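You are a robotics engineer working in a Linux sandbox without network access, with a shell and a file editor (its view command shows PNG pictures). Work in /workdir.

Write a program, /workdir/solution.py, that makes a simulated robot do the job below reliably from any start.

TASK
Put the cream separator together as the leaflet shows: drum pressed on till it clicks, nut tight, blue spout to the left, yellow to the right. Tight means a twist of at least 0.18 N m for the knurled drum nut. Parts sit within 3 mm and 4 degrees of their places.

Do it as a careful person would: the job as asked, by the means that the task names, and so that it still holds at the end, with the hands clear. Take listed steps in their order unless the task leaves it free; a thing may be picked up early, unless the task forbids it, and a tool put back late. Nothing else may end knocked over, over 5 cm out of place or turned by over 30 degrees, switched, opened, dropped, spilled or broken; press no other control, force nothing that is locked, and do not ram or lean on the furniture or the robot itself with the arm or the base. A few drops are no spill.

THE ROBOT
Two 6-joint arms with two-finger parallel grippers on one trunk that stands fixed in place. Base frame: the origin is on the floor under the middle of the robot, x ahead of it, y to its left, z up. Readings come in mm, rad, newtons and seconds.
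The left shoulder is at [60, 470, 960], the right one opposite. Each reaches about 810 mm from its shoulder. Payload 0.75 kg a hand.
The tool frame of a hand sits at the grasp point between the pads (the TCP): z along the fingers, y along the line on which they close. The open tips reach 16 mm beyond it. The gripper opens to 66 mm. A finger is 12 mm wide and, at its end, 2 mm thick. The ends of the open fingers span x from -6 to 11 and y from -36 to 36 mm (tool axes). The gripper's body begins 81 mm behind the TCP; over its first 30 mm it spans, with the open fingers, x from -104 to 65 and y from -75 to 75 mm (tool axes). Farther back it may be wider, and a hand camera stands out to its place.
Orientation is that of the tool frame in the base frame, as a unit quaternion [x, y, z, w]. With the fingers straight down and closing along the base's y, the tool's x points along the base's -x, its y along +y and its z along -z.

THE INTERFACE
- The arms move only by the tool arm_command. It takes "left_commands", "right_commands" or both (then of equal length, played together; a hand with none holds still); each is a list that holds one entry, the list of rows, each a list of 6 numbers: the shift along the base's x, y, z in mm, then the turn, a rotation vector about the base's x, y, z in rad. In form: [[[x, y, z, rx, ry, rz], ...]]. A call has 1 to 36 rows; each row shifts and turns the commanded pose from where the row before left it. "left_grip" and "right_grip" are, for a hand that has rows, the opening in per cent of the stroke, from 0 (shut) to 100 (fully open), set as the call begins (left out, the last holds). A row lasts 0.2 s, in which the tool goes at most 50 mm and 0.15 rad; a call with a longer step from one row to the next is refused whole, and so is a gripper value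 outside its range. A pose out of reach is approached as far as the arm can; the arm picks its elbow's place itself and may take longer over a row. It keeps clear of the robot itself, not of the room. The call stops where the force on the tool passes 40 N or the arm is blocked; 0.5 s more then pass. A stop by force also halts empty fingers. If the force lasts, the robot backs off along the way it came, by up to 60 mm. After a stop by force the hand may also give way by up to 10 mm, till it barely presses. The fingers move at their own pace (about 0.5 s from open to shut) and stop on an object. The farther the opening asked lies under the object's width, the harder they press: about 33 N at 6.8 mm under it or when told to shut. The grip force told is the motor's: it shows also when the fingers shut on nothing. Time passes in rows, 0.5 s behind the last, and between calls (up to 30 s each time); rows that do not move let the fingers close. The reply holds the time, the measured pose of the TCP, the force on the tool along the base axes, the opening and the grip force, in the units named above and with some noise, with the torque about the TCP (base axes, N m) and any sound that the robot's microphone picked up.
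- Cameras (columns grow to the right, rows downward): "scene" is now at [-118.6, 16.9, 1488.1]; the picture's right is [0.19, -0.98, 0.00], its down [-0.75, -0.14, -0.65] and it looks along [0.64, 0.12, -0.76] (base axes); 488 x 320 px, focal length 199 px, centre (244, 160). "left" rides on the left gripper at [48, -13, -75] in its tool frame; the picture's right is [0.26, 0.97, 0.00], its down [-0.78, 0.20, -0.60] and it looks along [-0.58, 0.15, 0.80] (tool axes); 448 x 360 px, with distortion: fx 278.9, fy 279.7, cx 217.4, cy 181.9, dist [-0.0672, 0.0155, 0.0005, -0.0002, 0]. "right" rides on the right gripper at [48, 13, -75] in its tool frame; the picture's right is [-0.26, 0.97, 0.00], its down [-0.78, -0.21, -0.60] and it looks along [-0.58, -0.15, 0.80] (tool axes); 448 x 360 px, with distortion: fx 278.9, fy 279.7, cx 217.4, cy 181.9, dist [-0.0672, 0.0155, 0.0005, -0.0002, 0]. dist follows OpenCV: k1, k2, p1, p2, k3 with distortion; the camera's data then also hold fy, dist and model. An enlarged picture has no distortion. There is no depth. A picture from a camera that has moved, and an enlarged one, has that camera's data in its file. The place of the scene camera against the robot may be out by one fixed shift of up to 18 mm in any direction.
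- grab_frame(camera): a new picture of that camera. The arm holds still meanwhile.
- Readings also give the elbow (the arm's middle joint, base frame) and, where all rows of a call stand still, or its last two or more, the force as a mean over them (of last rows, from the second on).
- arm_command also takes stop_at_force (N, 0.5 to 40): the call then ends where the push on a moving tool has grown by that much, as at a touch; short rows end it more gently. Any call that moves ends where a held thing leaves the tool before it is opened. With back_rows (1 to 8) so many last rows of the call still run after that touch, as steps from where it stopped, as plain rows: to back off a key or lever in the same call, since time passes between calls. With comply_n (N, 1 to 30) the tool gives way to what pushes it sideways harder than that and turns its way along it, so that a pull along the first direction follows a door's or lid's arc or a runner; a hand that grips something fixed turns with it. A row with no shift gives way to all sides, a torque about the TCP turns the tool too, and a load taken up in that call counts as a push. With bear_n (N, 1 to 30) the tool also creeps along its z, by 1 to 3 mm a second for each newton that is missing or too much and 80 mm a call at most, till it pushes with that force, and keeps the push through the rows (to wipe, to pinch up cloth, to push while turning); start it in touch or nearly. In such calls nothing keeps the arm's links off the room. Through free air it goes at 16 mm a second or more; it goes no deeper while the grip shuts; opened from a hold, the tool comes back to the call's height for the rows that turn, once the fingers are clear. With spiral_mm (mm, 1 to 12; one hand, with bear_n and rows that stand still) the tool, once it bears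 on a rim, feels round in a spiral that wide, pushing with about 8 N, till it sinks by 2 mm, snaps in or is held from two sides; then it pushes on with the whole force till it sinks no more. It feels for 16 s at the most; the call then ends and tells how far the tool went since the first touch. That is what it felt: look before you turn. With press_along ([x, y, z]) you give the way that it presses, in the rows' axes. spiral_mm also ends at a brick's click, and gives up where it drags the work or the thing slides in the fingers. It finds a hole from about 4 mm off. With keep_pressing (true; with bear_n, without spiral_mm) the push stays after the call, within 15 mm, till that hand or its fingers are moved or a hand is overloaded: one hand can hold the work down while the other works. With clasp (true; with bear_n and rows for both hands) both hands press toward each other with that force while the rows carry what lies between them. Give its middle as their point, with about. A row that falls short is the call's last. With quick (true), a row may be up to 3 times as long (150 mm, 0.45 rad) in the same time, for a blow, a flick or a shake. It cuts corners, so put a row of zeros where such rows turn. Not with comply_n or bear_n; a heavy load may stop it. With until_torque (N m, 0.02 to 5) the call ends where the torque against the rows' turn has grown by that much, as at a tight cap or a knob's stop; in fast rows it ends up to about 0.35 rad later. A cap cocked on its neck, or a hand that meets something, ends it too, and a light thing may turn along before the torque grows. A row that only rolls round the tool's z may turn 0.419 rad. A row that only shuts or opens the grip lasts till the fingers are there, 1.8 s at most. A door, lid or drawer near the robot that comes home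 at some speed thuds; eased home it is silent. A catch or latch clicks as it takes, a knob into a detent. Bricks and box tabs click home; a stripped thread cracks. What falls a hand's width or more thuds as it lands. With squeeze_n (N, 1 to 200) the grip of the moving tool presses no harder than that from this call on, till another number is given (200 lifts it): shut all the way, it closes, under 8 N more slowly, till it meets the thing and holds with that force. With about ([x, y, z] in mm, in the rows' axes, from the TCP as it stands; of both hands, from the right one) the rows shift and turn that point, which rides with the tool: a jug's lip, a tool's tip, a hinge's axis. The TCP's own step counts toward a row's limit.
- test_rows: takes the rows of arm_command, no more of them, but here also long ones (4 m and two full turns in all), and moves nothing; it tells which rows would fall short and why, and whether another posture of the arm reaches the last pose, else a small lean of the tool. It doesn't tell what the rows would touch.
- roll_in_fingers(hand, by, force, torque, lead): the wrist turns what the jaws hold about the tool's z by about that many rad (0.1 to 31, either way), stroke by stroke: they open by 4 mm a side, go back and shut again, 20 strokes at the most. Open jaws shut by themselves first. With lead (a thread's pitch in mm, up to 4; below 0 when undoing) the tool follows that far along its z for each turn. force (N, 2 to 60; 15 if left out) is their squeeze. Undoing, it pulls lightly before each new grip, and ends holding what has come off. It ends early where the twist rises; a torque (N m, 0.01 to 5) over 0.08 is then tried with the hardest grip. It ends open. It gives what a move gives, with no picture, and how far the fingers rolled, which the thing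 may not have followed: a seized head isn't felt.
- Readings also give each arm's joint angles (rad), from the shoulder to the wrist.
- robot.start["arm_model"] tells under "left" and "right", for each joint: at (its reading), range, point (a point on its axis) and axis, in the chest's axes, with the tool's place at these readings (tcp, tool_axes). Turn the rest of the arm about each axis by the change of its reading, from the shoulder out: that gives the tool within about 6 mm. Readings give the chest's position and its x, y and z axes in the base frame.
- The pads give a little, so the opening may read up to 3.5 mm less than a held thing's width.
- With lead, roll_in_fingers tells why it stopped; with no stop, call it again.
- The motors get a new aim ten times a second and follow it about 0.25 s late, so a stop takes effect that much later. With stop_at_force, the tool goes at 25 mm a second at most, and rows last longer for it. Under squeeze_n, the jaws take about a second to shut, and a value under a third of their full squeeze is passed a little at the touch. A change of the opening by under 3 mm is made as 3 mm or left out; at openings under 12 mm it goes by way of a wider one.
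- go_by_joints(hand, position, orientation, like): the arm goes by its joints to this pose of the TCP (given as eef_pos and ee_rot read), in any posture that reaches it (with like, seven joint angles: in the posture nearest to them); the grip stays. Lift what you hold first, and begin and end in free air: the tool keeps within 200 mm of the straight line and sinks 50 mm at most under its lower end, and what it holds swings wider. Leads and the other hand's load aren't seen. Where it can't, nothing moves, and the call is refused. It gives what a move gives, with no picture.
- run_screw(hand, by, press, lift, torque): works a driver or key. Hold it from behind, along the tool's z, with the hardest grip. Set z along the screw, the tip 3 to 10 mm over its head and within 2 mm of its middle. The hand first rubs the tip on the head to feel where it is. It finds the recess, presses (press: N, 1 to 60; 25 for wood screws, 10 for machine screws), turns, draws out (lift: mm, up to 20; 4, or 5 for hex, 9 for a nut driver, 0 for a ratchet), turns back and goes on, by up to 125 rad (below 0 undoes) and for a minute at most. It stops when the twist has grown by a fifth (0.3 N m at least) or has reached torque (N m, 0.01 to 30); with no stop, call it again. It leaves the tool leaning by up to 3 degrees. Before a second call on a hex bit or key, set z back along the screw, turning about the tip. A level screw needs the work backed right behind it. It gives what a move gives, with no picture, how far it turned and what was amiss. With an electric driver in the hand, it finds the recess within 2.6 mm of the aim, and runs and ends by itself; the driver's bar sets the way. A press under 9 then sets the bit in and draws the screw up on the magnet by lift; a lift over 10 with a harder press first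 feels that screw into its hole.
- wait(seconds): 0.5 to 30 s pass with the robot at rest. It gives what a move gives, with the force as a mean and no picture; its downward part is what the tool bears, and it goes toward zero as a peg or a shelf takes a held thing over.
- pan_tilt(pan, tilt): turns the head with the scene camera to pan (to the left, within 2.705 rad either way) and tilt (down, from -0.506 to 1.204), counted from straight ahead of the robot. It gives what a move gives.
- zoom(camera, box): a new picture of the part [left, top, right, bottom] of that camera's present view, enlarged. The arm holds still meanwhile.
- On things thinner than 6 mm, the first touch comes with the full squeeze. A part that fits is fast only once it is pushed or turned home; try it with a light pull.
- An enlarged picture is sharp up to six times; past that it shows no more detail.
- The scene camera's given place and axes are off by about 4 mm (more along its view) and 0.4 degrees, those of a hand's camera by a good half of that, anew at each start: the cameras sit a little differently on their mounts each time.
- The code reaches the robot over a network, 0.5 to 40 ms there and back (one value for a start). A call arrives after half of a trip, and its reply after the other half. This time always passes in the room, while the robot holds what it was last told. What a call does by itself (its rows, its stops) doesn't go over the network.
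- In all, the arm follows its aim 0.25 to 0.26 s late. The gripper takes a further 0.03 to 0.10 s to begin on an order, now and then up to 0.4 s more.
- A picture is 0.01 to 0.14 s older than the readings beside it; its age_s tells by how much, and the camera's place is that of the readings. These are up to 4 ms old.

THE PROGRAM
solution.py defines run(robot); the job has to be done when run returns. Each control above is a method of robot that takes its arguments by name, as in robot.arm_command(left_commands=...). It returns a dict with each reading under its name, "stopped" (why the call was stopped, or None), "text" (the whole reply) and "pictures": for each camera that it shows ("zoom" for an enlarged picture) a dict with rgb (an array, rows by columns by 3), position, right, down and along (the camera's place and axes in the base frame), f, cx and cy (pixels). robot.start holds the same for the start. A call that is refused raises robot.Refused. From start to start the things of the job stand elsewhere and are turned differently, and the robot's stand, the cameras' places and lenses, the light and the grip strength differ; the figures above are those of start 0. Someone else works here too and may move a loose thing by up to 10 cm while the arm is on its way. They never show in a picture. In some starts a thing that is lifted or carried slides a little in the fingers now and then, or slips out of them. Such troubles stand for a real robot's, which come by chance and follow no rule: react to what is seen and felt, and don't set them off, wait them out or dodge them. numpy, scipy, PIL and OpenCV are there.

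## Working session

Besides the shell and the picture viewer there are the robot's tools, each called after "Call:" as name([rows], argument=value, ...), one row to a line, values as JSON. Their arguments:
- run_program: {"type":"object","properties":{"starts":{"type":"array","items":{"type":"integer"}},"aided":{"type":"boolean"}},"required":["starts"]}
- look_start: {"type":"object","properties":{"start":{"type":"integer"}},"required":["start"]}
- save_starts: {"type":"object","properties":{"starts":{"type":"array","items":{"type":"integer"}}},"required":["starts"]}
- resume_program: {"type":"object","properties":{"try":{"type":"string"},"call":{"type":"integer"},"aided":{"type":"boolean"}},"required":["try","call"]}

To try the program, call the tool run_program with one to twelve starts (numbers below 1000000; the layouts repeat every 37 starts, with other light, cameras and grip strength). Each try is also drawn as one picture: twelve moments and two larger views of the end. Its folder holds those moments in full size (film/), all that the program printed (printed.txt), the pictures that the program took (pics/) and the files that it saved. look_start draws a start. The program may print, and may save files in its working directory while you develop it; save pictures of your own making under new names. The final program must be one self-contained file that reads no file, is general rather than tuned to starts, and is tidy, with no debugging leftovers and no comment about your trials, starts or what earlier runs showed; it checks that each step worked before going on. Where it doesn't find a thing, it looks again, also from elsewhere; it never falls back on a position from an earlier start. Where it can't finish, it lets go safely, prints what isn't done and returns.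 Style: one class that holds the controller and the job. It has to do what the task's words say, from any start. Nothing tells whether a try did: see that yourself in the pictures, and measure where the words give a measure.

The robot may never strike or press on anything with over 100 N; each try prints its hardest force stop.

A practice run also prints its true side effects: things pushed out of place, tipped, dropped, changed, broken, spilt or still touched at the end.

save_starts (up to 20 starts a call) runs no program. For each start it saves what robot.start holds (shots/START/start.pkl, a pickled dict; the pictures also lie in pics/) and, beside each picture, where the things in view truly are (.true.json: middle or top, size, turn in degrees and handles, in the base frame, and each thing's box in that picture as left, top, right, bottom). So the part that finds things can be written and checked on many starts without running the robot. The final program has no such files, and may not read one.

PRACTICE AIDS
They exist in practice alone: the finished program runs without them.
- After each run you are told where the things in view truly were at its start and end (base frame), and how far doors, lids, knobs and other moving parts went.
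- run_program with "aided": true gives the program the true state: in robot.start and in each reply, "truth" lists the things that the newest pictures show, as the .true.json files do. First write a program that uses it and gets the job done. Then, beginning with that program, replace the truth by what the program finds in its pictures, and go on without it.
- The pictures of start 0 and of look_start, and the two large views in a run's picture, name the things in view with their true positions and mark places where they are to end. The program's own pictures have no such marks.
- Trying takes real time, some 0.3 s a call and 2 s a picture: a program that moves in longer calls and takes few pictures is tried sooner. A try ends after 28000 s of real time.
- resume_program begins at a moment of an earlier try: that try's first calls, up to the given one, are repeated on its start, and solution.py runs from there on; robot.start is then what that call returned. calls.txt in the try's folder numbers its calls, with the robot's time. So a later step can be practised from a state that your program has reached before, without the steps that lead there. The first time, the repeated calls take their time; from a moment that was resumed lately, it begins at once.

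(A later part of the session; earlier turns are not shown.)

```bash
cd /workdir; awk '/^PLAN stopper right w12 tilt 65->65 final True cost 19.0/{f=1} f' runs/032_start39/log.txt | cut -c1-190 | head -90
```

```text
PLAN stopper right w12 tilt 65->65 final True cost 19.0 1.6s
CHECKPOINT sto739 call 740
  741 drive l 3 miss [-1.1 -1.3 1.0|0.3 -0.6 -0.0] F [2 0 2] w30.3 
  742 grip r 36 -> 36.0 f0.0
  743 drive r 3 miss [-2.1 -1.7 1.7|-0.3 0.1 -0.2] F [-8 -3  1] w36.0 
 0744 match stopper q0.50/0.06 R:sto50/26,sto6/70 (122.2 -44.9 -7.7 tilt 0.1 -0.1 yaw 126.7) err[ 8.3 -0.9 -7.6] tt0
 0744b match stopper q0.97/0.79 R:sto97/32,sto79/52 (112.9 -43.9 -0.5 tilt 0.1 0.4 yaw 124.8) err[-1.   0.5 -0.4] tt0
 744 APPROACH False
TRANSFER stopper False [120.89 214.48   0.38   0.  ]
TRUE stopper [114.  -44.   -0.1] yaw -54.0 tilt 0 foot [  0. 104.] motor [514.0, -26.0, 820.0] -90.0
PLAN stopper right w12 tilt 65->65 final True cost 17.4 1.9s
CHECKPOINT sto750 call 751
  752 drive r 3 miss [-0.6 1.1 -0.2|-0.3 0.1 -0.0] F [10  3 -3] w36.0 
 0753 match stopper q0.99/0.64 R:sto99/28,sto64/62 (113.1 -44.2 -0.5 tilt 0.2 0.4 yaw 124.6) err[-0.7  0.2 -0.4] tt0
  754 drive r 4 miss [-1.4 -0.2 0.3|0.1 0.0 -0.4] F [-8 -4  2] w36.0 
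 0755 match stopper q0.96/0.82 R:sto96/28,sto82/54 (113.3 -43.6 -0.5 tilt 0.2 0.3 yaw 124.9) err[-0.5  0.7 -0.4] tt0
  756 drive r 3 miss [-1.4 -0.5 -1.8|-0.2 0.2 -0.1] F [-10  -3   2] w36.0 
 0757 match stopper q0.98/0.80 R:sto98/31,sto80/48 (113.2 -43.6 -0.4 tilt 0.2 0.4 yaw 125.0) err[-0.6  0.8 -0.3] tt0
  758 drive r 1 miss [-1.1 0.6 -2.2|-0.1 0.3 0.1] F [-7 -2  2] w36.0 
  759 drive r 1 miss [0.7 -0.9 -2.1|0.1 0.1 -0.2] F [ 3  3 -3] w36.0 
  760 drive r 1 miss [0.4 -0.7 0.4|-0.2 -0.2 -0.2] F [10  4 -3] w36.0 
  761 grip r 0 -> 10.9 f27.2
  762 drive r 2 miss [-1.6 0.2 -6.4|-0.0 0.5 0.3] F [ 2  0 -3] w10.9 
 0763 match stopper q0.88 R:sto88/33,sto63/11 (123.0 -37.2 9.5 tilt -0.5 0.1 yaw 78.2) err[-0.4  0.9  1.6] tt5
  765 drive r 22 miss [0.5 -1.2 2.9|-0.2 -0.1 -0.2] F [-5 -3 -2] w10.9 
  766 grip l 66 -> 66.0 f0.0
  767 drive l 3 miss [-1.6 0.7 1.9|-0.2 -0.9 0.4] F [-7  3 -3] w66.0 
  768 drive r 2 miss [0.3 -0.6 -0.2|-0.4 -0.1 -0.1] F [6 2 2] w10.9 
 0771 match stopper q0.47/0.53 S:sto26/82,sto35/30 L:sto57/101,sto69/53 R:sto68/33,sto21/10 (0.1 -5.5 231.0 tilt 0.4 3.7 yaw 89.4) err[-1.5 -1.1  1. ] tt6
 0771b match stopper q0.70/0.48 S:sto68/82,sto56/32 L:sto73/99,sto55/58 R:sto69/33,sto24/26 (0.3 -6.7 230.2 tilt 0.5 5.4 yaw 91.4) err[-1.3 -0.8  0.1] tt6
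  772 drive r 2 miss [0.8 -0.1 0.3|-0.2 -0.1 0.0] F [8 5 0] w10.9 
  773 drive r 1 miss [-0.4 -0.8 0.1|-0.0 -0.1 -0.2] F [8 3 1] w10.9 
  774 drive r 1 miss [-0.3 -0.7 0.4|-0.0 0.0 -0.3] F [-7 -5 -2] w10.9 
 0777 match stopper q0.71/0.70 S:sto70/82,sto74/33 L:sto71/101,sto69/59 R:sto73/33,sto64/16 (-0.4 -0.2 232.8 tilt 0.3 -0.1 yaw 89.3) err[-1.1 -0.3 -0.1] tt0
  778 drive r 3 miss [0.8 -1.1 6.5|0.3 0.2 -0.3] F [-4 -3  7] w10.9 {'push': 4, 'learn': False}
 0781 match stopper q0.68/0.63 S:sto66/75,sto67/33 L:sto68/77,sto58/61 R:sto74/33,sto71/17 (0.5 -0.2 220.7 tilt 0.4 -0.3 yaw 89.6) err[-1.1 -0.5  0.8] tt0
  782 drive r 1 miss [0.8 -1.2 6.3|0.6 0.2 -0.2] F [-2 -3 11] w10.9 {'push': 9, 'learn': False}
 0785 match stopper q0.68/0.66 S:sto66/74,sto73/33 L:sto68/77,sto64/62 R:sto71/33,sto62/17 (0.7 -0.1 220.7 tilt 0.4 -0.6 yaw 89.6) err[-0.9 -0.6  0.8] tt0
 785 LOWER False
  786 drive r 1 miss [0.4 0.8 -2.5|-0.5 0.2 0.0] F [-2 -1 -6] w10.9 
  787 drive r 1 miss [0.2 -0.2 -4.4|-0.2 0.3 0.0] F [-1 -1 -6] w10.9 
  788 drive r 1 miss [-0.0 -0.4 -3.9|-0.4 0.4 0.1] F [-2 -2 -6] w10.9 
  789 drive r 1 miss [0.4 -0.2 -1.3|-0.2 0.0 0.0] F [-3 -2 -5] w10.9 
 0792 match stopper q0.57/0.66 S:cha45,bow14,sto64/82,sto73/33 L:bow1,sto46/101,sto63/60 R:bow0,sto74/33,sto60/17 (0.3 -0.9 230.4 tilt 0.2 0.4 yaw 90.0) err[-0.6 -0.6  0.5] tt1
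  793 drive r 3 miss [1.5 -0.8 6.4|0.6 -0.2 -0.3] F [2 0 6] w10.9 {'push': 4, 'learn': False}
 0796 match stopper q0.67/0.64 S:yel48,cha45,sto63/76,sto72/33 L:bow49,sto68/77,sto60/61 R:sto75/33,sto63/17 (1.6 0.4 220.8 tilt 0.0 -0.4 yaw 89.6) err[-1.4  0.1  0.9] tt0
  797 drive r 1 miss [1.1 -0.5 6.5|0.8 -0.3 0.0] F [-4 -4 10] w10.9 {'push': 9, 'learn': False}
 0800 match stopper q0.68/0.61 S:cha50,sto64/75,sto63/33 L:sto69/77,sto59/62 R:sto75/33,sto64/17 (1.5 0.6 220.9 tilt -0.2 -0.6 yaw 89.9) err[-1.6  0.   1. ] tt0
 800 LOWER False
  801 drive r 2 miss [-0.3 0.5 -2.8|-0.1 0.1 0.2] F [-3 -1 -5] w10.9 
  802 drive r 1 miss [0.2 0.3 -6.1|-0.1 0.3 -0.1] F [ 0 -1 -6] w10.9 
  803 drive r 1 miss [-1.1 0.5 -3.9|-0.2 0.2 0.2] F [-1  0 -6] w10.9 
  804 drive r 1 miss [-0.2 0.2 0.2|-0.1 -0.0 0.4] F [-3 -1 -5] w10.9 
 0807 match stopper q0.52/0.59 S:bow15,sto63/82,sto74/33 L:bow1,sto38/101,sto66/60 R:bow0,sto71/31,sto0/16 (0.4 -0.1 232.3 tilt -0.2 0.1 yaw 90.3) err[-1.8  0.  -0.6] tt1
 0807b match stopper q0.51/0.62 S:bow15,sto61/82,sto77/33 L:bow1,sto36/101,sto66/60 R:bow0,sto73/31,sto0/11 (0.6 0.0 232.2 tilt -0.2 -0.0 yaw 90.5) err[-1.6  0.  -0.7] tt1
  808 drive r 3 miss [1.5 -0.5 6.1|0.9 -0.2 -0.4] F [4 0 8] w10.9 {'push': 4, 'learn': False}
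 0811 match stopper q0.71/0.68 S:cha28,bow39,sto68/75,sto66/33 L:sto72/73,sto69/62 R:sto72/33,sto67/16 (2.0 0.8 220.7 tilt 0.0 -0.7 yaw 89.6) err[-1.  -0.9  0.8] tt0
  812 drive r 1 miss [1.1 -1.0 6.3|0.9 -0.1 -0.6] F [ 5  2 10] w10.9 {'push': 9, 'learn': False}
 0815 match stopper q0.69/0.68 S:cha29,bow39,sto69/76,sto65/33 L:bow49,sto71/77,sto69/61 R:sto67/33,sto73/15 (1.9 0.7 220.8 tilt -0.1 -0.8 yaw 89.3) err[-1.2 -1.   0.9] tt1
 815 LOWER False
  816 drive r 1 miss [-0.5 0.2 -3.1|-0.4 0.3 0.2] F [ 1  1 -6] w10.9 
 816 INSERT False
  route right True 2.1s
  818 drive r 21 miss [-1.4 6.2 8.7|0.5 -0.7 0.1] F [-6 -2  2] w10.9 
  819 drive r 4 miss [1.1 -1.2 8.3|0.9 -0.4 -0.3] F [-4 -2  6] w10.9 {'push': 3, 'learn': False}
 819 PUT_BACK None
  820 grip r 36 -> 36.0 f0.0
  821 drive r 6 miss [4.1 -1.1 5.0|0.4 -0.5 -0.8] F [ 9  2 -2] w36.0 
 0823 match stopper q0.00/0.17 S:blu40,yel29,yel24,cha28,bow8 R:mot50,boa0,sto0/26,sto17/66 (125.2 -41.5 9.4 tilt -0.2 -0.5 yaw 76.8) err[-8.  15.1 44.5] tt98
 0823b match stopper q0.00/0.49 S:blu39,yel29,yel25,cha28,bow8 R:mot50,boa0,sto0/21,sto49/66 (124.3 -38.3 6.4 tilt -0.2 -0.5 yaw 75.8) err[-8.8 18.3 41.5] tt98
TRANSFER stopper False 
TRUE stopper [133.  -57.  -35.1] yaw -83.0 tilt 98 foot [-1. 36.] motor [514.0, -25.0, 820.0] -90.0
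 829 ASTRAY ['stopper'] []
  830 drive l 3 miss [-0.3 -0.9 -0.3|0.0 -0.3 0.2] F [3 0 2] w66.0 
  831 drive r 3 miss [1.9 -0.3 5.6|0.3 -0.0 0.1] F [ 4 -1  2] w36.0 
 837 ASTRAY ['stopper'] []
 837 find stopper 0.0 8s  
  838 drive l 3 miss [0.3 2.0 2.2|0.0 0.1 0.2] F [-4  5 -2] w66.0 
 0839 match motor q0.74 L:mot74/60,bow10 (0.0 0.0 0.0 tilt 0.0 -0.0) err[ 0.  -0.   0.2] tt0
 839 find stopper 0.0 5s  
  840 drive l 3 miss [-2.8 1.2 -1.0|0.1 -0.3 -0.1] F [3 0 2] w66.0 
  841 grip r 66 -> 66.0 f0.0
  842 drive r 3 miss [0.4 1.3 3.2|-0.0 0.1 -0.3] F [-4 -4 -1] w66.0 
 0843 match motor q0.68 R:mot68/80,bow7 (0.0 0.0 0.0 tilt 0.0 -0.0) err[ 0.  -0.   0.2] tt0
 843 find stopper 0.0 5s  
  844 drive r 3 miss [2.4 -0.5 4.3|-0.1 -0.1 -0.1] F [3 2 2] w66.0 
  845 drive l 3 miss [2.0 -0.8 -0.0|-0.1 -0.5 0.4] F [-2  2  0] w66.0 
 0846 match motor q0.96 L:mot96/20,yel36 (0.0 0.0 0.0 tilt 0.0 -0.0) err[ 0.  -0.   0.2] tt0
 846 find stopper 0.0 7s  
  847 drive l 3 miss [-0.4 -1.1 0.6|-0.1 0.0 -0.4] F [ 0 -1 -2] w66.0 
```

```bash
cd /workdir; for r in 029_start22 029_start34 029_start9; do echo == $r; tail -22 runs/$r/log.txt | cut -c1-170 | head -14; done; grep -E "TRUE stopper" runs/02[69]*/log.txt
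```

```text
== 029_start22
  881 drive l 3 miss [0.5 0.5 5.1|-0.8 -0.2 0.2] F [ 4 -2 12] w10.8 {'push': 4, 'learn': False}
 0884 match stopper q0.69/0.61 S:nut5,blu25,sto74/62,sto71/16 L:sto75/28,sto47/24 R:nut9,sto64/87,sto65/35 (0.7 -0.0 219.0 tilt -0.0 0.4 yaw 90.2) err[-0.4  0.3  0.1] tt0
  885 drive l 1 miss [0.3 0.1 1.3|-0.4 -0.0 0.2] F [ 2 -2 12] w10.8 {'push': 9, 'learn': False}
 0888 match stopper q0.72/0.57 S:nut6,blu25,sto71/58,sto69/16 L:sto76/28,sto34/24 R:nut8,sto72/72,sto66/37 (0.5 -0.1 215.4 tilt 0.1 0.3 yaw 90.2) err[-0.4  0.2  0.5] tt0
  889 drive l 1 miss [0.5 0.2 1.3|-0.2 0.1 0.1] F [-2  3 -1] w10.8 {'learn': False}
  890 drive l 1 miss [0.6 0.3 1.2|-0.2 0.2 0.2] F [ 7 -2  0] w10.8 
  891 drive l 1 miss [0.4 -0.0 1.2|-0.2 -0.1 0.0] F [ 2 -1  4] w10.8 
  892 grip l 36 -> 35.9 f0.1
  893 drive l 6 miss [-0.6 -1.3 -0.6|0.0 0.1 0.0] F [ 8 -5  1] w35.9 
 0896 match stopper q0.70/0.68 S:nut7,blu25,sto67/60,sto66/40 L:sto84/24,sto64/80 R:nut12,sto67/70,sto71/84 (0.9 -0.0 215.8 tilt -0.4 -0.0 yaw 88.7) err[-0.5  1.   0.9] t
TRANSFER stopper True [0.94 1.84 0.43 0.  ]
TRUE stopper [  1.   -1.  214.9] yaw 89.0 tilt 0 foot [215. 319.] motor [481.0, 9.0, 820.0] -122.0
  897 grip l 66 -> 65.8 f0.0
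  898 drive l 14 miss [1.1 0.7 -0.8|0.1 -0.4 0.2] F [ 5 -3  0] w65.8 
== 029_start34
  770 drive r 1 miss [0.0 -0.9 0.2|-0.3 -0.3 0.0] F [-5 -4 -3] w10.8 
  771 drive r 1 miss [0.3 -0.8 0.2|-0.3 -0.4 -0.0] F [0 1 1] w10.8 
 0774 match stopper q0.67/0.66 S:sto68/81,sto64/21 L:sto63/99,sto74/32 R:sto80/28,sto58/22 (1.0 -0.9 232.4 tilt -0.4 0.3 yaw -90.1) err[ 0.6  0.4 -0.5] tt0
  775 drive r 1 miss [0.3 -0.3 -0.3|-0.1 -0.1 -0.0] F [2 2 2] w10.8 
 0778 match stopper q0.65/0.66 S:sto70/81,sto60/21 L:sto56/99,sto74/32 R:sto81/31,sto59/22 (0.4 -0.4 231.6 tilt -0.2 0.1 yaw -90.1) err[ 1.2  0.8 -0.3] tt0
  779 drive r 3 miss [1.0 0.0 0.8|0.2 0.1 0.1] F [ 6  2 10] w10.8 {'push': 4, 'learn': False}
 0782 match stopper q0.76/0.61 S:sto68/75,sto59/24 L:sto80/45,sto72/35 R:sto88/30,sto44/22 (-0.4 0.6 215.0 tilt 0.4 -0.3 yaw -89.7) err[1.  0.4 0.1] tt1
  783 drive r 1 miss [-0.2 -0.3 1.0|0.3 0.1 0.1] F [8 4 4] w10.8 {'learn': False}
  784 grip r 36 -> 35.9 f0.1
  785 drive r 6 miss [-0.1 -0.4 -1.9|0.0 0.2 0.2] F [ 0  0 -3] w35.9 
 0788 match stopper q0.74/0.66 S:sto67/76,sto59/50 L:sto76/50,sto75/84 R:sto88/31,sto61/86 (-0.5 0.6 215.2 tilt 0.2 -0.2 yaw -89.9) err[0.6 0.4 0.3] tt0
TRANSFER stopper True [0.35 1.18 0.29 0.  ]
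TRUE stopper [ -1.    0.  214.9] yaw -90.0 tilt 0 foot [215. 319.] motor [530.0, -100.0, 820.0] -131.0
  789 drive l 3 miss [-0.4 -0.8 2.8|-0.3 -0.2 -0.2] F [-7  4  0] w65.8 
== 029_start9
  732 drive l 1 miss [0.1 0.3 -0.3|-0.0 0.2 -0.0] F [-9  8 -3] w10.9 
 0735 match stopper q0.64/0.65 S:cha35,sto69/87,sto61/23 L:sto67/27,sto82/20 R:sto59/100,sto59/37 (0.4 -0.3 231.5 tilt 0.2 0.2 yaw 90.0) err[ 0.7 -0.2 -0.4] tt0
  736 drive l 3 miss [1.2 0.6 3.2|-0.6 0.3 0.3] F [ 6 -3 10] w10.9 {'push': 4, 'learn': False}
 0739 match stopper q0.73/0.62 S:cha33,sto72/79,sto52/24 L:sto69/27,sto77/20 R:sto74/58,sto60/41 (1.2 -0.9 217.5 tilt 0.2 0.7 yaw 90.2) err[ 0.4 -0.2 -0.4] tt0
  740 drive l 1 miss [0.6 -0.2 0.2|0.0 0.1 0.2] F [-6  5  7] w10.9 {'push': 9, 'learn': False}
 0743 match stopper q0.74/0.56 S:cha41,sto71/83,sto52/24 L:sto77/27,sto66/20 R:sto77/50,sto54/41 (0.9 -0.4 214.4 tilt 0.1 0.1 yaw 90.3) err[ 0.9 -0.4 -0.5] tt0
  744 drive l 1 miss [-0.0 -0.3 0.4|0.1 0.0 0.1] F [-11   6  -2] w10.9 {'learn': False}
  745 grip l 36 -> 35.8 f0.0
  746 drive l 5 miss [0.5 0.4 -0.3|0.4 -0.2 0.2] F [-9  7 -2] w35.8 
 0749 match stopper q0.76/0.68 S:cha47,sto72/84,sto62/45 L:sto75/61 R:sto81/50,sto65/82 (0.4 -0.3 214.5 tilt 0.2 -0.0 yaw 89.8) err[ 0.6 -0.3 -0.4] tt0
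TRANSFER stopper True [0.13 0.53 0.24 0.  ]
TRUE stopper [  0.    0.  214.9] yaw -91.0 tilt 0 foot [215. 319.] motor [526.0, -54.0, 820.0] -116.0
  750 grip l 66 -> 65.9 f0.0
  751 drive l 20 miss [2.3 0.6 2.4|-0.1 -0.5 0.5] F [1 0 1] w65.9 
runs/026_start0/log.txt:TRUE stopper [134.   83.   13.3] yaw -122.0 tilt 1 foot [ 12. 117.] motor [561.0, 23.0, 820.0] -93.0
runs/026_start0/log.txt:TRUE stopper [  1.   -1.  236.3] yaw -87.0 tilt 0 foot [235. 340.] motor [561.0, 23.0, 820.0] -93.0
runs/026_start0/log.txt:TRUE stopper [  2.   -2.  219.3] yaw -87.0 tilt 1 foot [219. 324.] motor [561.0, 23.0, 820.0] -93.0
runs/026_start0/log.txt:TRUE stopper [  2.   -2.  214.3] yaw -87.0 tilt 1 foot [214. 318.] motor [561.0, 23.0, 820.0] -93.0
runs/026_start0/log.txt:TRUE stopper [  2.   -2.  214.3] yaw -87.0 tilt 1 foot [214. 318.] motor [561.0, 23.0, 820.0] -93.0
runs/029_start22/log.txt:TRUE stopper [-45.  209.   -0.1] yaw 40.0 tilt 0 foot [  0. 104.] motor [515.0, 25.0, 820.0] -90.0
runs/029_start22/log.txt:TRUE stopper [  1.   -1.  214.9] yaw 89.0 tilt 0 foot [215. 319.] motor [481.0, 9.0, 820.0] -122.0
runs/029_start34/log.txt:TRUE stopper [-143.   -61.    -0.1] yaw 119.0 tilt 0 foot [  0. 104.] motor [515.0, -75.0, 820.0] -90.0
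runs/029_start34/log.txt:TRUE stopper [ -1.    0.  214.9] yaw -90.0 tilt 0 foot [215. 319.] motor [530.0, -100.0, 820.0] -131.0
runs/029_start9/log.txt:TRUE stopper [  0.    0.  214.9] yaw -91.0 tilt 0 foot [215. 319.] motor [526.0, -54.0, 820.0] -116.0
```

```bash
cd /workdir; ls; wc -l src/*.py sep.py dev.py; cat src/d_consts.py
```

```text
__pycache__
build.py
bundle.pkl
collect.py
dev.py
ed.py
ev.sh
fit0.py
fit1.py
fr4.py
full.py
jl.py
kin.py
lg.sh
lib0.py
mont.py
mosaic.py
nutlog.py
off.py
old
pics
runs
sep.py
sf.py
shapes0.py
shots
solution.py
src
start0
t1.py
t10.py
t11.py
t2.py
t3.py
t4.py
t5.py
t6.py
t6b.py
t7.py
t8.py
t9.py
tab2.py
tq.py
trk.py
v
   139 src/a_head.py
   170 src/b_shapes.py
   101 src/c_pictures.py
    99 src/d_consts.py
   107 src/e_state.py
   110 src/f_fit.py
   137 src/g_find.py
   146 src/h_motion.py
   120 src/i_plan.py
   215 src/j_look.py
   351 src/k_job.py
  1695 sep.py
   106 dev.py
  3496 total
# ---------------------------------------------------------------- the job

# The parts in the leaflet's order, each with the height of its foot over the motor's when it is on.
SEATS = {"drum": 106.5, "cone": 122.0, "cover": 118.0, "nut": 162.0, "blue spout": 112.0, "yellow spout": 138.0,
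         "chamber": 164.0, "float": 180.0, "bowl": 200.0, "stopper": 214.0}
GUIDES = {"cone": "drum", "cover": "drum", "nut": "drum", "yellow spout": "blue spout", "chamber": "yellow spout",
          "float": "chamber", "bowl": "chamber", "stopper": "bowl"}     # what centres a part, if not the motor
HEADINGS = {"blue spout": PI, "yellow spout": 0.0, "stopper": PI / 2}
# How far over its seat a part first meets a close fit.
GATES = {"drum": 18, "cone": 24, "cover": 16, "nut": 3, "blue spout": 14, "yellow spout": 7, "chamber": 7,
         "float": 4, "bowl": 6, "stopper": 13}
# Where round parts are held: distance of the place from the axis, its width, the opening for it,
# the height of the fingers' lowest point and of the place's top, and what speaks against it.
HOLDS = {"drum": [(0, 13.8, 34, 37, 55.7, 0)], "cone": [(0, 21.6, 40, 22.5, 34, 0)],
         "cover": [(0, 34.6, 53, 30.5, 43, 0)], "nut": [(0, 28.8, 46, 2.5, 11, 0)],
         "blue spout": [(58.5, 3, 22, 15, 32, 0)],
         "yellow spout": [(0, 50.2, 65, 13, 22.2, 0), (58.5, 3, 24, 15, 32, 0.5)],
         "chamber": [(58.6, 3, 26, 22, 42.3, 0)],
         "float": [(0, 43.2, 57, 9, 16, 0), (0, 8, 22, 20.2, 23.1, 6)], "bowl": [(90, 3.8, 30, 57, 83.5, 0)]}
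DROPS = {"float": 4.0}                  # how far over its seat a part is let go, to fall into it
THREAD, PITCH = 10.7, 1.75              # how far the nut is screwed down, in all and with each turn
TIGHT = 0.21                            # N m
LIGHT_GRIP, FIRM_GRIP = 8, 200          # limits for the squeeze, N
HOLD_DOWN = 22.0                        # N
RIM_PLACE = (-42, 0, 118.1)             # midway between where the open fingers lie on the motor's rim
LABEL_WIDTH = 1.05                      # the angle that the label spans on the motor
SQUEEZES = {"cone": 4}                  # N, for parts that give in a hard grip
BY_SIZE = ("bowl", "yellow spout", "blue spout", "chamber", "drum", "cover", "cone", "float", "nut", "stopper")
WIDE = ("blue spout", "yellow spout", "chamber", "bowl")
LYING = [about(0, 1.63), about(0, 1.41) @ about(2, PI / 2)]      # the stopper, its handle flat or on end
TIPPED = {"drum": [1.96], "cone": [1.99], "cover": [1.88], "nut": [PI / 2], "float": [PI / 2]}
DIRECT = 11.0                           # the cost up to which a part goes to its seat in one move
FIT = (2.2, 2.0, 2.8, 2.5)              # what a seated part may be off: mm sideways and upward, lean and turn
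TURNS = about(2, np.radians(np.arange(0, 360, 10)))
PARKED = {hand: np.array([0.25 * side, -0.55, 1.95, 0, 1.6, 0]) for hand, side in SIDE.items()}
MAP_CORNER, MAP_CELL, MAP_SHAPE = np.array([0.0, -900.0]), 2.0, (520, 900)

SCENE_ERROR = (12, 12, 12, 0.008, 0.008, 0.008)
ARM_ERRORS = {"joints": (0.025, 0.025, 0.025, 0.06, 0.06, 0.06), "base": (15, 15, 12, 0.01, 0.01, 0.01),
              "mount": (2.5, 2.5, 2.5, 0.004, 0.004, 0.004), "slack": (0.6, 0.6, 0.6, 0.003, 0.003, 0.003)}
# Log colours against the board's: brightness, red over blue, green over both.
COLOURS = {"motor": (0.34, -0.44, -0.05), "drum": (-0.35, -0.44, -0.08), "cone": (-0.54, -0.65, 0.35),
           "cover": (-0.28, -0.3, -0.04), "nut": (-0.3, 0.4, 0.13), "blue spout": (-0.41, -1.06, -0.11),
           "yellow spout": (-0.32, 0.46, 0.27), "chamber": (0.19, -0.46, -0.04), "float": (0.5, -0.56, -0.08),
           "bowl": (-0.22, -0.48, -0.05), "stopper": (-1.1, -0.5, -0.08), "leaflet": (0.3, -0.5, -0.06)}
MATCHED, WELL_MATCHED = 0.4, 0.55       # share of an outline that lies on edges
# How far a part may have shifted and turned unseen: at rest, and in the hand (tool axes).
RESTING = (0.5, 0.5, 0.2, 0.004, 0.004, 0.004)
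NUDGED = (6.0, 6.0, 2.0, 0.03, 0.03, 0.08)
RELEASED = (1.0, 1.0, 2.0, 0.02, 0.02, 0.0)
GRIPPED = (2.0, 0.4, 2.0, 0.015, 0.04, 0.015)
HELD = (0.3, 0.1, 0.3, 0.003, 0.01, 0.003)
SLIPPED = (4.0, 0.5, 4.0, 0.04, 0.15, 0.04)
SCREWED = (0.1, 0.1, 0.6, 0.003, 0.003, 0.0)
CREPT = (0.3, 0.3, 0.0, 0.0, 0.0, 0.0)  # the motor, on the board


class Stuck(Exception):
    """The job can't go on."""


def round_grips(name):
    for radius, width, opening, floor, top, cost in HOLDS[name]:
        for tilt in np.radians(np.arange(0, 70 if radius else 115, 7.5)):
            pad = moved(tool_pointing(0, tilt), PAD)
            reach = pad[pad[:, 2] < pad[:, 2].min() + top - floor, 0]
            middle = (reach.min() + reach.max()) / 2 if radius else reach.mean()
            for side in {radius, -radius}:
                tools = TURNS @ frame((-middle, side, floor - pad[:, 2].min())) @ tool_pointing(0, tilt)
                yield Record(tools=tools, ready=tools, width=width, opening=opening, wall=radius, slewed=False,
                             cost=cost + 1.5 * tilt ** 2)


def stopper_grips():
    """Across the handle, along it, or by the stem. From a slewed hand the stopper turns into the grip."""
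    places = [((0, 0, 96), 12, 36 + 0.4 * abs(slew), 0, slew, abs(slew) / 5) for slew in range(-48, 49, 8)]
    places += [((-14, 0, 96), 12, 26 + 0.2 * abs(slew), 0, slew, 3 + abs(slew) / 5) for slew in range(-48, 49, 6)]
    places += [((0, 0, 96), 44, 64, 90 + turn, 0, 0.5 + abs(turn) / 6) for turn in (0, -14, 14, -25, 25)]
    places += [((0, 0, height), 9, 26, turn, 0, 3) for height in (70, 52, 34) for turn in range(0, 180, 15)]
    for (place, width, opening, turn, slew, cost), depth in itertools.product(places, (8, 3.5)):
        for tilt in np.radians(np.arange(0, 100, 5) if place[2] > 90 else np.arange(45, 136, 7.5)):
            tools, ready = (about(2, np.radians([turn, turn + 180])) @ frame(place) @ tool_pointing(heading, tilt)
                            @ frame((-3.5, 0, depth - 16)) for heading in (0, np.radians(slew)))
            yield Record(tools=tools, ready=ready, width=width, opening=opening, wall=0, slewed=slew != 0,
                         cost=cost + 0.5 * tilt ** 2 + (depth < 8))


@functools.lru_cache(maxsize=None)
def grips_of(name):
    """The kinds of grip on a part: tool poses in its axes at several turns, ready to shut and when shut."""
    return [kind for kind in (stopper_grips() if name == "stopper" else round_grips(name))
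            if kind.wall or not touches("left", kind.tools[0], kind.width + 6, DENSE[name])]


def map_cells(points):
    cells = ((points[:, :2] - MAP_CORNER) / MAP_CELL).astype(int).clip(0, np.subtract(MAP_SHAPE, 1))
    return cells[:, 0], cells[:, 1]
```

```bash
cd /workdir; cat src/k_job.py
```

```text
    # ------------------------------------------------------------ handling parts

    def tool_for(self, name, pose):
        """The tool pose that brings a held part to a pose."""
        return pose @ inv(self.pose(name)) @ self.tool(self.held[name])

    def misfit(self, name, pose):
        """How far a part is from a pose: sideways and upward in mm, leaning and turned in degrees."""
        between = inv(pose) @ self.pose(name)
        turn = abs(np.arctan2(between[1, 0], between[0, 0])) if name.endswith("spout") else 0
        return np.array([norm(between[:2, 3]), abs(between[2, 3]), np.degrees(lean(between)), np.degrees(turn)])

    def holds(self, move):
        return max(move.kind.width - 4.5, 0.9) < self.now[move.hand + "_gripper_width"] < move.kind.width + 3

    def way_out(self, move, tool):
        part = moved(self.pose(move.name), DENSE[move.name]) if move.name in self.anchor else np.zeros((1, 3))
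        return self.way_in(move.hand, tool, move.kind, self.terrain(without=move.name), part)

    def withdraw(self, move):
        """Draws the open hand back from a part."""
        outside = self.way_out(move, self.tool(move.hand))
        self.slide(move.hand, raised(self.tool(move.hand), 35) if outside is None else outside)

    def approach(self, move):
        """Brings the open hand to the planned grip, by sight; fails if the part isn't where it was."""
        name, hand = move.name, move.hand
        self.park(OTHER[hand])
        outside = self.way_out(move, move.start @ move.tool)
        if outside is None or not self.travel(hand, self.solve(hand, outside), move.kind.opening):
            return False
        outside = inv(move.start) @ outside
        for share in (0.65, 1.0):
            if not self.look(name, [hand], RESTING, NUDGED):
                self.forget(name)
                return False
            if self.misfit(name, move.start)[0] > 9:
                return False
            self.slide(hand, self.pose(name) @ outside @ twist(share * untwist(inv(outside) @ move.tool)))
        self.look(name, [hand], RESTING)
        return self.settle(hand, self.pose(name) @ move.tool)

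    def pick(self, move):
        """Grips a part and lifts it clear; tells whether the hand holds it."""
        name, hand = move.name, move.hand
        self.handled.add(name)
        self.grip(hand, 0, squeeze_n=SQUEEZES.get(name, FIRM_GRIP))
        if not self.holds(move):
            return False
        self.assume(name, self.tool(hand) @ inv(move.hold), GRIPPED, hand)
        move.start = self.pose(name)
        if move.kind.wall:
            self.loosen_turn(name, move.hold[:3, 3], 0.04)
        self.slide(hand, raised(self.tool(hand), self.hover_height(name, move.start, self.terrain(without=name))))
        return self.holds(move) and self.look(name, [hand], HELD, SLIPPED)

    def check(self, move):
        """Measures a held part against its goal; tells whether the hand still has it."""
        self.loosen("motor", CREPT)
        cameras = ["scene", *SIDE] if move.final else ["scene", move.hand]
        return self.holds(move) and self.look(move.name, cameras, HELD, SLIPPED, moved(move.goal, SPARSE[move.name]))

    def target(self, move):
        """The goal of a move, which on the separator follows what was last seen of that."""
        if move.final:
            move.goal[:2, 3] = self.seat(move.name)[:2, 3]
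        return move.goal

    def align(self, move, height, near):
        """Brings the held part to within some mm of the line over its goal, by sight."""
        for _ in range(4):
            self.settle(move.hand, self.tool_for(move.name, raised(self.target(move), height)), near, 2.5)
            if not self.check(move):
                return False
            misfit = self.misfit(move.name, raised(self.target(move), height)) / (near + 0.3, 4, 1.8, 1.5)
            if misfit.max() < 1:
                break
        return misfit.max() < 2.5

    def bring(self, move):
        """Carries a held part to just over its goal."""
        name, hand = move.name, move.hand
        rise = self.hover_height(name, move.goal, self.terrain(without=name))
        for _ in range(2):
            if self.travel(hand, self.solve(hand, self.tool_for(name, raised(move.goal, rise)))):
                break
            if not self.holds(move):
                return False
        else:
            return False
        if not move.final:
            return self.align(move, rise, 4.0)
        self.watch(OTHER[hand], name)
        return rise < GATES[name] + 13 or self.align(move, rise, 2.0)

    def lower(self, move):
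        """Lowers a held part on to its goal; tells whether it got all the way down."""
        for push in (0,) if move.name in DROPS and move.final else (4, 9):
            self.slide(move.hand, self.tool_for(move.name, self.target(move)), 5.0, push=push, learn=False)
            if not self.check(move):
                return False
            if self.pose(move.name)[2, 3] < move.goal[2, 3] + (2.0 if move.final and push else 3.5):
                return True
        return False

    def press(self, move):
        """Pushes the held part down, harder and harder, until it clicks."""
        for push in range(12, 62, 6):
            if self.clicks or self.now["stopped"] or self.now[move.hand + "_contact_force"][2] > 34:
                break
            self.slide(move.hand, self.tool_for(move.name, move.goal), push=push, learn=False)
        return self.clicks > 0

    def insert(self, move):
        """Fits a held part into its seat, lifting it and aiming anew if it jams."""
        self.clicks = 0
        for _ in range(3):
            if not self.align(move, GATES[move.name] + 5, 0.8):
                return False
            if self.lower(move):
                home = move.name != "drum" or self.press(move)
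                self.slide(move.hand, self.tool_for(move.name, move.goal), learn=False)
                self.settle(move.hand, self.tool_for(move.name, self.target(move)), 0.7, 2.5)
                return home
            if not self.holds(move):
                break
            self.slide(move.hand, raised(self.tool(move.hand), 8))
        return False

    def put_back(self, move):
        """Returns a held part to where it was taken."""
        name, hand = move.name, move.hand
        move.goal, move.final = move.start, False
        rise = self.hover_height(name, move.goal, self.terrain(without=name))
        for tool in (self.tool_for(name, move.goal), move.goal @ move.hold):
            if self.holds(move) and self.travel(hand, self.solve(hand, raised(tool, rise))):
                self.slide(hand, tool, 5.0, push=3, learn=False)
                return

    def release(self, move):
        """Lets go of whatever the hand grips, and draws it back."""
        name, hand, opening = move.name, move.hand, move.kind.opening
        if name in self.held and self.holds(move):
            self.assume(name, raised(self.pose(name), -DROPS.get(name, 0) * move.final), RELEASED)
            self.loosen_turn(name, np.zeros(3), 0.0 if name in ROUND else 0.02)
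        else:
            self.forget(name)
        if self.grip(hand, opening, squeeze_n=FIRM_GRIP) < opening - 5:
            self.grip(hand, move.kind.width + 1)
            self.slide(hand, raised(self.tool(hand), 6))
            self.grip(hand, opening)
        self.withdraw(move)

    def transfer(self, move):
        """Carries out a planned move; whether or not that works, the hand ends empty."""
        name = move.name
        if not self.approach(move):
            return False
        self.move = move
        done = self.pick(move) and self.bring(move) and (self.insert(move) if move.final else self.lower(move))
        if not done and name in self.held:
            self.put_back(move)
        self.release(move)
        self.move = None
        cameras = ["scene", *SIDE] if move.final else ["scene", move.hand]
        if name in self.anchor and not self.look(name, cameras, RESTING, NUDGED):
            self.forget(name)
        return done and name in self.anchor

    def put_on(self, name):
        """Sets a part on the separator, by way of the board if it has to be taken anew."""
        limit, failures = DIRECT, 0
        for _ in range(9):
            self.take_stock()
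            if name not in self.anchor:
                raise Stuck(f"the {name} was not found")
            move = self.plan(name, limit, whim=2.0 * failures)
            if move is None:
                raise Stuck(f"no hand can bring the {name} to its place")
            if not self.transfer(move):
                failures += 1
            elif not move.final:
                limit = move.cost + 5
            elif (self.misfit(name, self.rest(name)) < FIT).all():
                self.count_as_seated(name)
                return
        raise Stuck(f"the {name} could not be seated")

    def free_stopper(self):
        """Moves the stopper aside if the finished stack would bar the way to it."""
        self.take_stock()
        if "stopper" in self.anchor:
            stack = [moved(self.seat(name), DENSE[name]) for name in list(SEATS)[len(self.seated):-1]]
            late = self.plan("stopper", DIRECT, stack, stack)
            if late is None or late.cost > DIRECT + 6:
                early = self.plan("stopper", 0, (), stack)
                if early and (late is None or early.cost + 6 < late.cost):
                    self.transfer(early)

    # ------------------------------------------------------------ the nut

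    def rim_holds(self, hand):
        """Tool poses, in the motor's axes, that lay the open fingers on its rim; the best come first."""
        motor, terrain, found = self.pose("motor"), self.terrain(hand, without="motor"), []
        points = self.hand_points(hand, STROKE)
        for swing, tilt in itertools.product(np.radians(np.arange(-10, 61, 10)), np.radians(np.arange(40, 66, 5))):
            tool = (about(2, bearing(hand, motor) - SIDE[hand] * swing) @ frame(RIM_PLACE) @ tool_pointing(0, tilt)
                    @ frame(-FINGER_UNDERSIDE))
            low, high = (self.solve(hand, raised(motor @ tool, rise)) for rise in (0, 30))
            if max(strain(low), strain(high)) < np.inf and self.clearance(hand, low, points, terrain.narrow) > 4:
                found.append((strain(low) - 2.5 * swing + 8 * (tilt - 0.95) ** 2, tool))
        return [tool for _, tool in sorted(found, key=lambda entry: entry[0])]

    def hold_down(self, hand):
        """Presses the motor on to the board, so that it doesn't turn with the nut; tells whether that worked."""
        for tool in self.rim_holds(hand)[:4]:
            if self.travel(hand, self.solve(hand, raised(self.pose("motor") @ tool, 30)), STROKE):
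                self.look("motor", [hand], CREPT)
                self.settle(hand, raised(self.pose("motor") @ tool, 12), 1.2, 2.5)
                for push in (HOLD_DOWN / 3, HOLD_DOWN):
                    self.slide(hand, self.pose("motor") @ tool, 5.0, push=push, learn=False)
                return True
        return False

    def widest_stroke(self, hands):
        """The hand, the grip and the headings, clockwise, that turn the nut farthest in one go."""
        seat, found = self.seat("nut"), []
        terrains = {hand: self.terrain(hand, without="nut") for hand in hands}
        for hand, kind in itertools.product(hands, grips_of("nut")[4:10]):
            points, terrain = self.hand_points(hand, kind.opening)[::3], terrains[hand]
            headings = bearing(hand, seat) + np.radians(np.arange(90, -91, -5))
            low, high = (self.solve(hand, frame(seat[:3, 3] + rise * UP) @ about(2, headings) @ kind.tools[0])
                         for rise in (0, 12))
            good = [max(strain(a), strain(b)) < 4.5 and self.clearance(hand, a, points, terrain.narrow) > 0
                    for a, b in zip(low, high)]
            runs = [[i for i, _ in run] for fine, run in itertools.groupby(enumerate(good), lambda e: e[1]) if fine]
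            if runs:
                found.append(Record(name="nut", hand=hand, kind=kind, headings=headings[max(runs, key=len)]))
        return max(found, key=lambda stroke: len(stroke.headings) - stroke.kind.cost, default=None)

    def arc(self, stroke):
        """Joint angles that take a hand round the nut."""
        place = frame(self.pose("nut")[:3, 3] + UP)
        return self.solve(stroke.hand, place @ about(2, stroke.headings) @ stroke.kind.tools[0])

    def go_round(self, stroke, index):
        """Takes the open hand round the nut to one of the stroke's headings."""
        arc = self.arc(stroke)
        here = np.argmin(norm(arc - self.q[stroke.hand], axis=1))
        self.drive(stroke.hand, arc[np.linspace(here, index, abs(index - here) + 1).round().astype(int)])

    def sight_nut(self, hand):
        """Measures the nut and the drum under it; tells whether they were seen."""
        self.loosen("motor", CREPT)
        return any(self.look("nut", cameras, SCREWED, around=moved(self.pose("cover"), SPARSE["cover"]))
                   for cameras in ([hand], ["scene", *SIDE]))

    def thread_left(self):
        return self.pose("nut")[2, 3] - self.seat("nut")[2, 3]

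    def turn_nut(self, stroke, first, last, squeeze):
        """Grips the nut and turns it from one heading to another; gives the twist felt there, or None if it fails."""
        hand = stroke.hand
        self.go_round(stroke, first)
        if not self.sight_nut(hand):
            return None
        path = self.arc(stroke)[first:last + 1]
        self.settle(hand, self.links(hand, path[0])[5], 1.2, 1.8)
        self.grip(hand, 0, squeeze_n=squeeze)
        turned = self.holds(stroke) and self.drive(hand, path[1:], push=2, learn=False)
        felt = self.now[hand + "_moment"][2]
        self.grip(hand, stroke.kind.opening)
        return felt if turned else None

    def screw_down(self, stroke):
        """Runs the nut down with a light grip and, near its seat, tries a firm one; tells whether it is tight."""
        last = len(stroke.headings) - 1
        short = max(last // 2 - 3, 0), min(last // 2 + 3, last)
        for index in short:
            self.go_round(stroke, index)
        friction = self.now[stroke.hand + "_moment"][2]
        descent = PITCH * np.ptp(stroke.headings) / (2 * PI)
        for _ in range(int((1.3 * self.thread_left() + 2) / descent)):
            if self.turn_nut(stroke, 0, last, LIGHT_GRIP) is None:
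                break
            if self.thread_left() < 1.0 + descent and all(
                    (self.turn_nut(stroke, *short, FIRM_GRIP) or 0) - friction > TIGHT for _ in range(2)):
                return True
        return False

    def tighten(self):
        """Screws the nut tight with one hand while the other holds the motor down."""
        tight = False
        for attempt in range(4):
            for hand in SIDE:
                self.park(hand)
            if attempt:
                self.take_stock()
                self.look("nut", ["scene"], (0, 0, 2, 0, 0, 0))
            if tight or attempt == 3:
                break
            stroke = self.widest_stroke(SIDE)
            if stroke and self.hold_down(OTHER[stroke.hand]):
                stroke = self.widest_stroke([stroke.hand])
            if stroke is None:
                raise Stuck("no hand can turn the nut")
            hand, middle = stroke.hand, len(stroke.headings) // 2
            outside = self.way_out(stroke, self.links(hand, self.arc(stroke)[middle])[5])
            if outside is not None and self.travel(hand, self.solve(hand, outside), stroke.kind.opening):
                if self.sight_nut(hand) and self.slide(hand, self.links(hand, self.arc(stroke)[middle])[5]):
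                    tight = self.screw_down(stroke)
                    self.go_round(stroke, middle)
                self.withdraw(stroke)
        if not tight:
            raise Stuck("the nut could not be made tight")

    # ------------------------------------------------------------ the whole job

    def inspect(self):
        """Measures the parts on the outside of the stack once more."""
        self.watch("left", "yellow spout")
        for name in (*WIDE, "stopper"):
            self.look(name, ["scene", "left"], RELEASED)
            if (self.misfit(name, self.seat(name)) > (3, 3, 4, 4)).any():
                raise Stuck(f"the {name} has shifted from its place")

    def run(self):
        try:
            self.survey()
            for name in SEATS:
                if name in ("drum", "blue spout"):
                    self.free_stopper()
                self.put_on(name)
                if name == "nut":
                    self.tighten()
                    heading = self.motor_heading()
                    self.facing = heading - np.clip(heading / 2, -0.03, 0.03)
            self.inspect()
            print("The separator is put together.")
        except (Stuck, self.robot.Refused) as trouble:
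            print(f"Not done: {trouble}. Still loose: {', '.join(n for n in SEATS if n not in self.seated) or 'none'}.")
            if self.move:
                if self.move.name in self.held:
                    self.put_back(self.move)
                self.release(self.move)
        for hand in SIDE:
            self.park(hand)


def run(robot):
    Assembler(robot).run()
```

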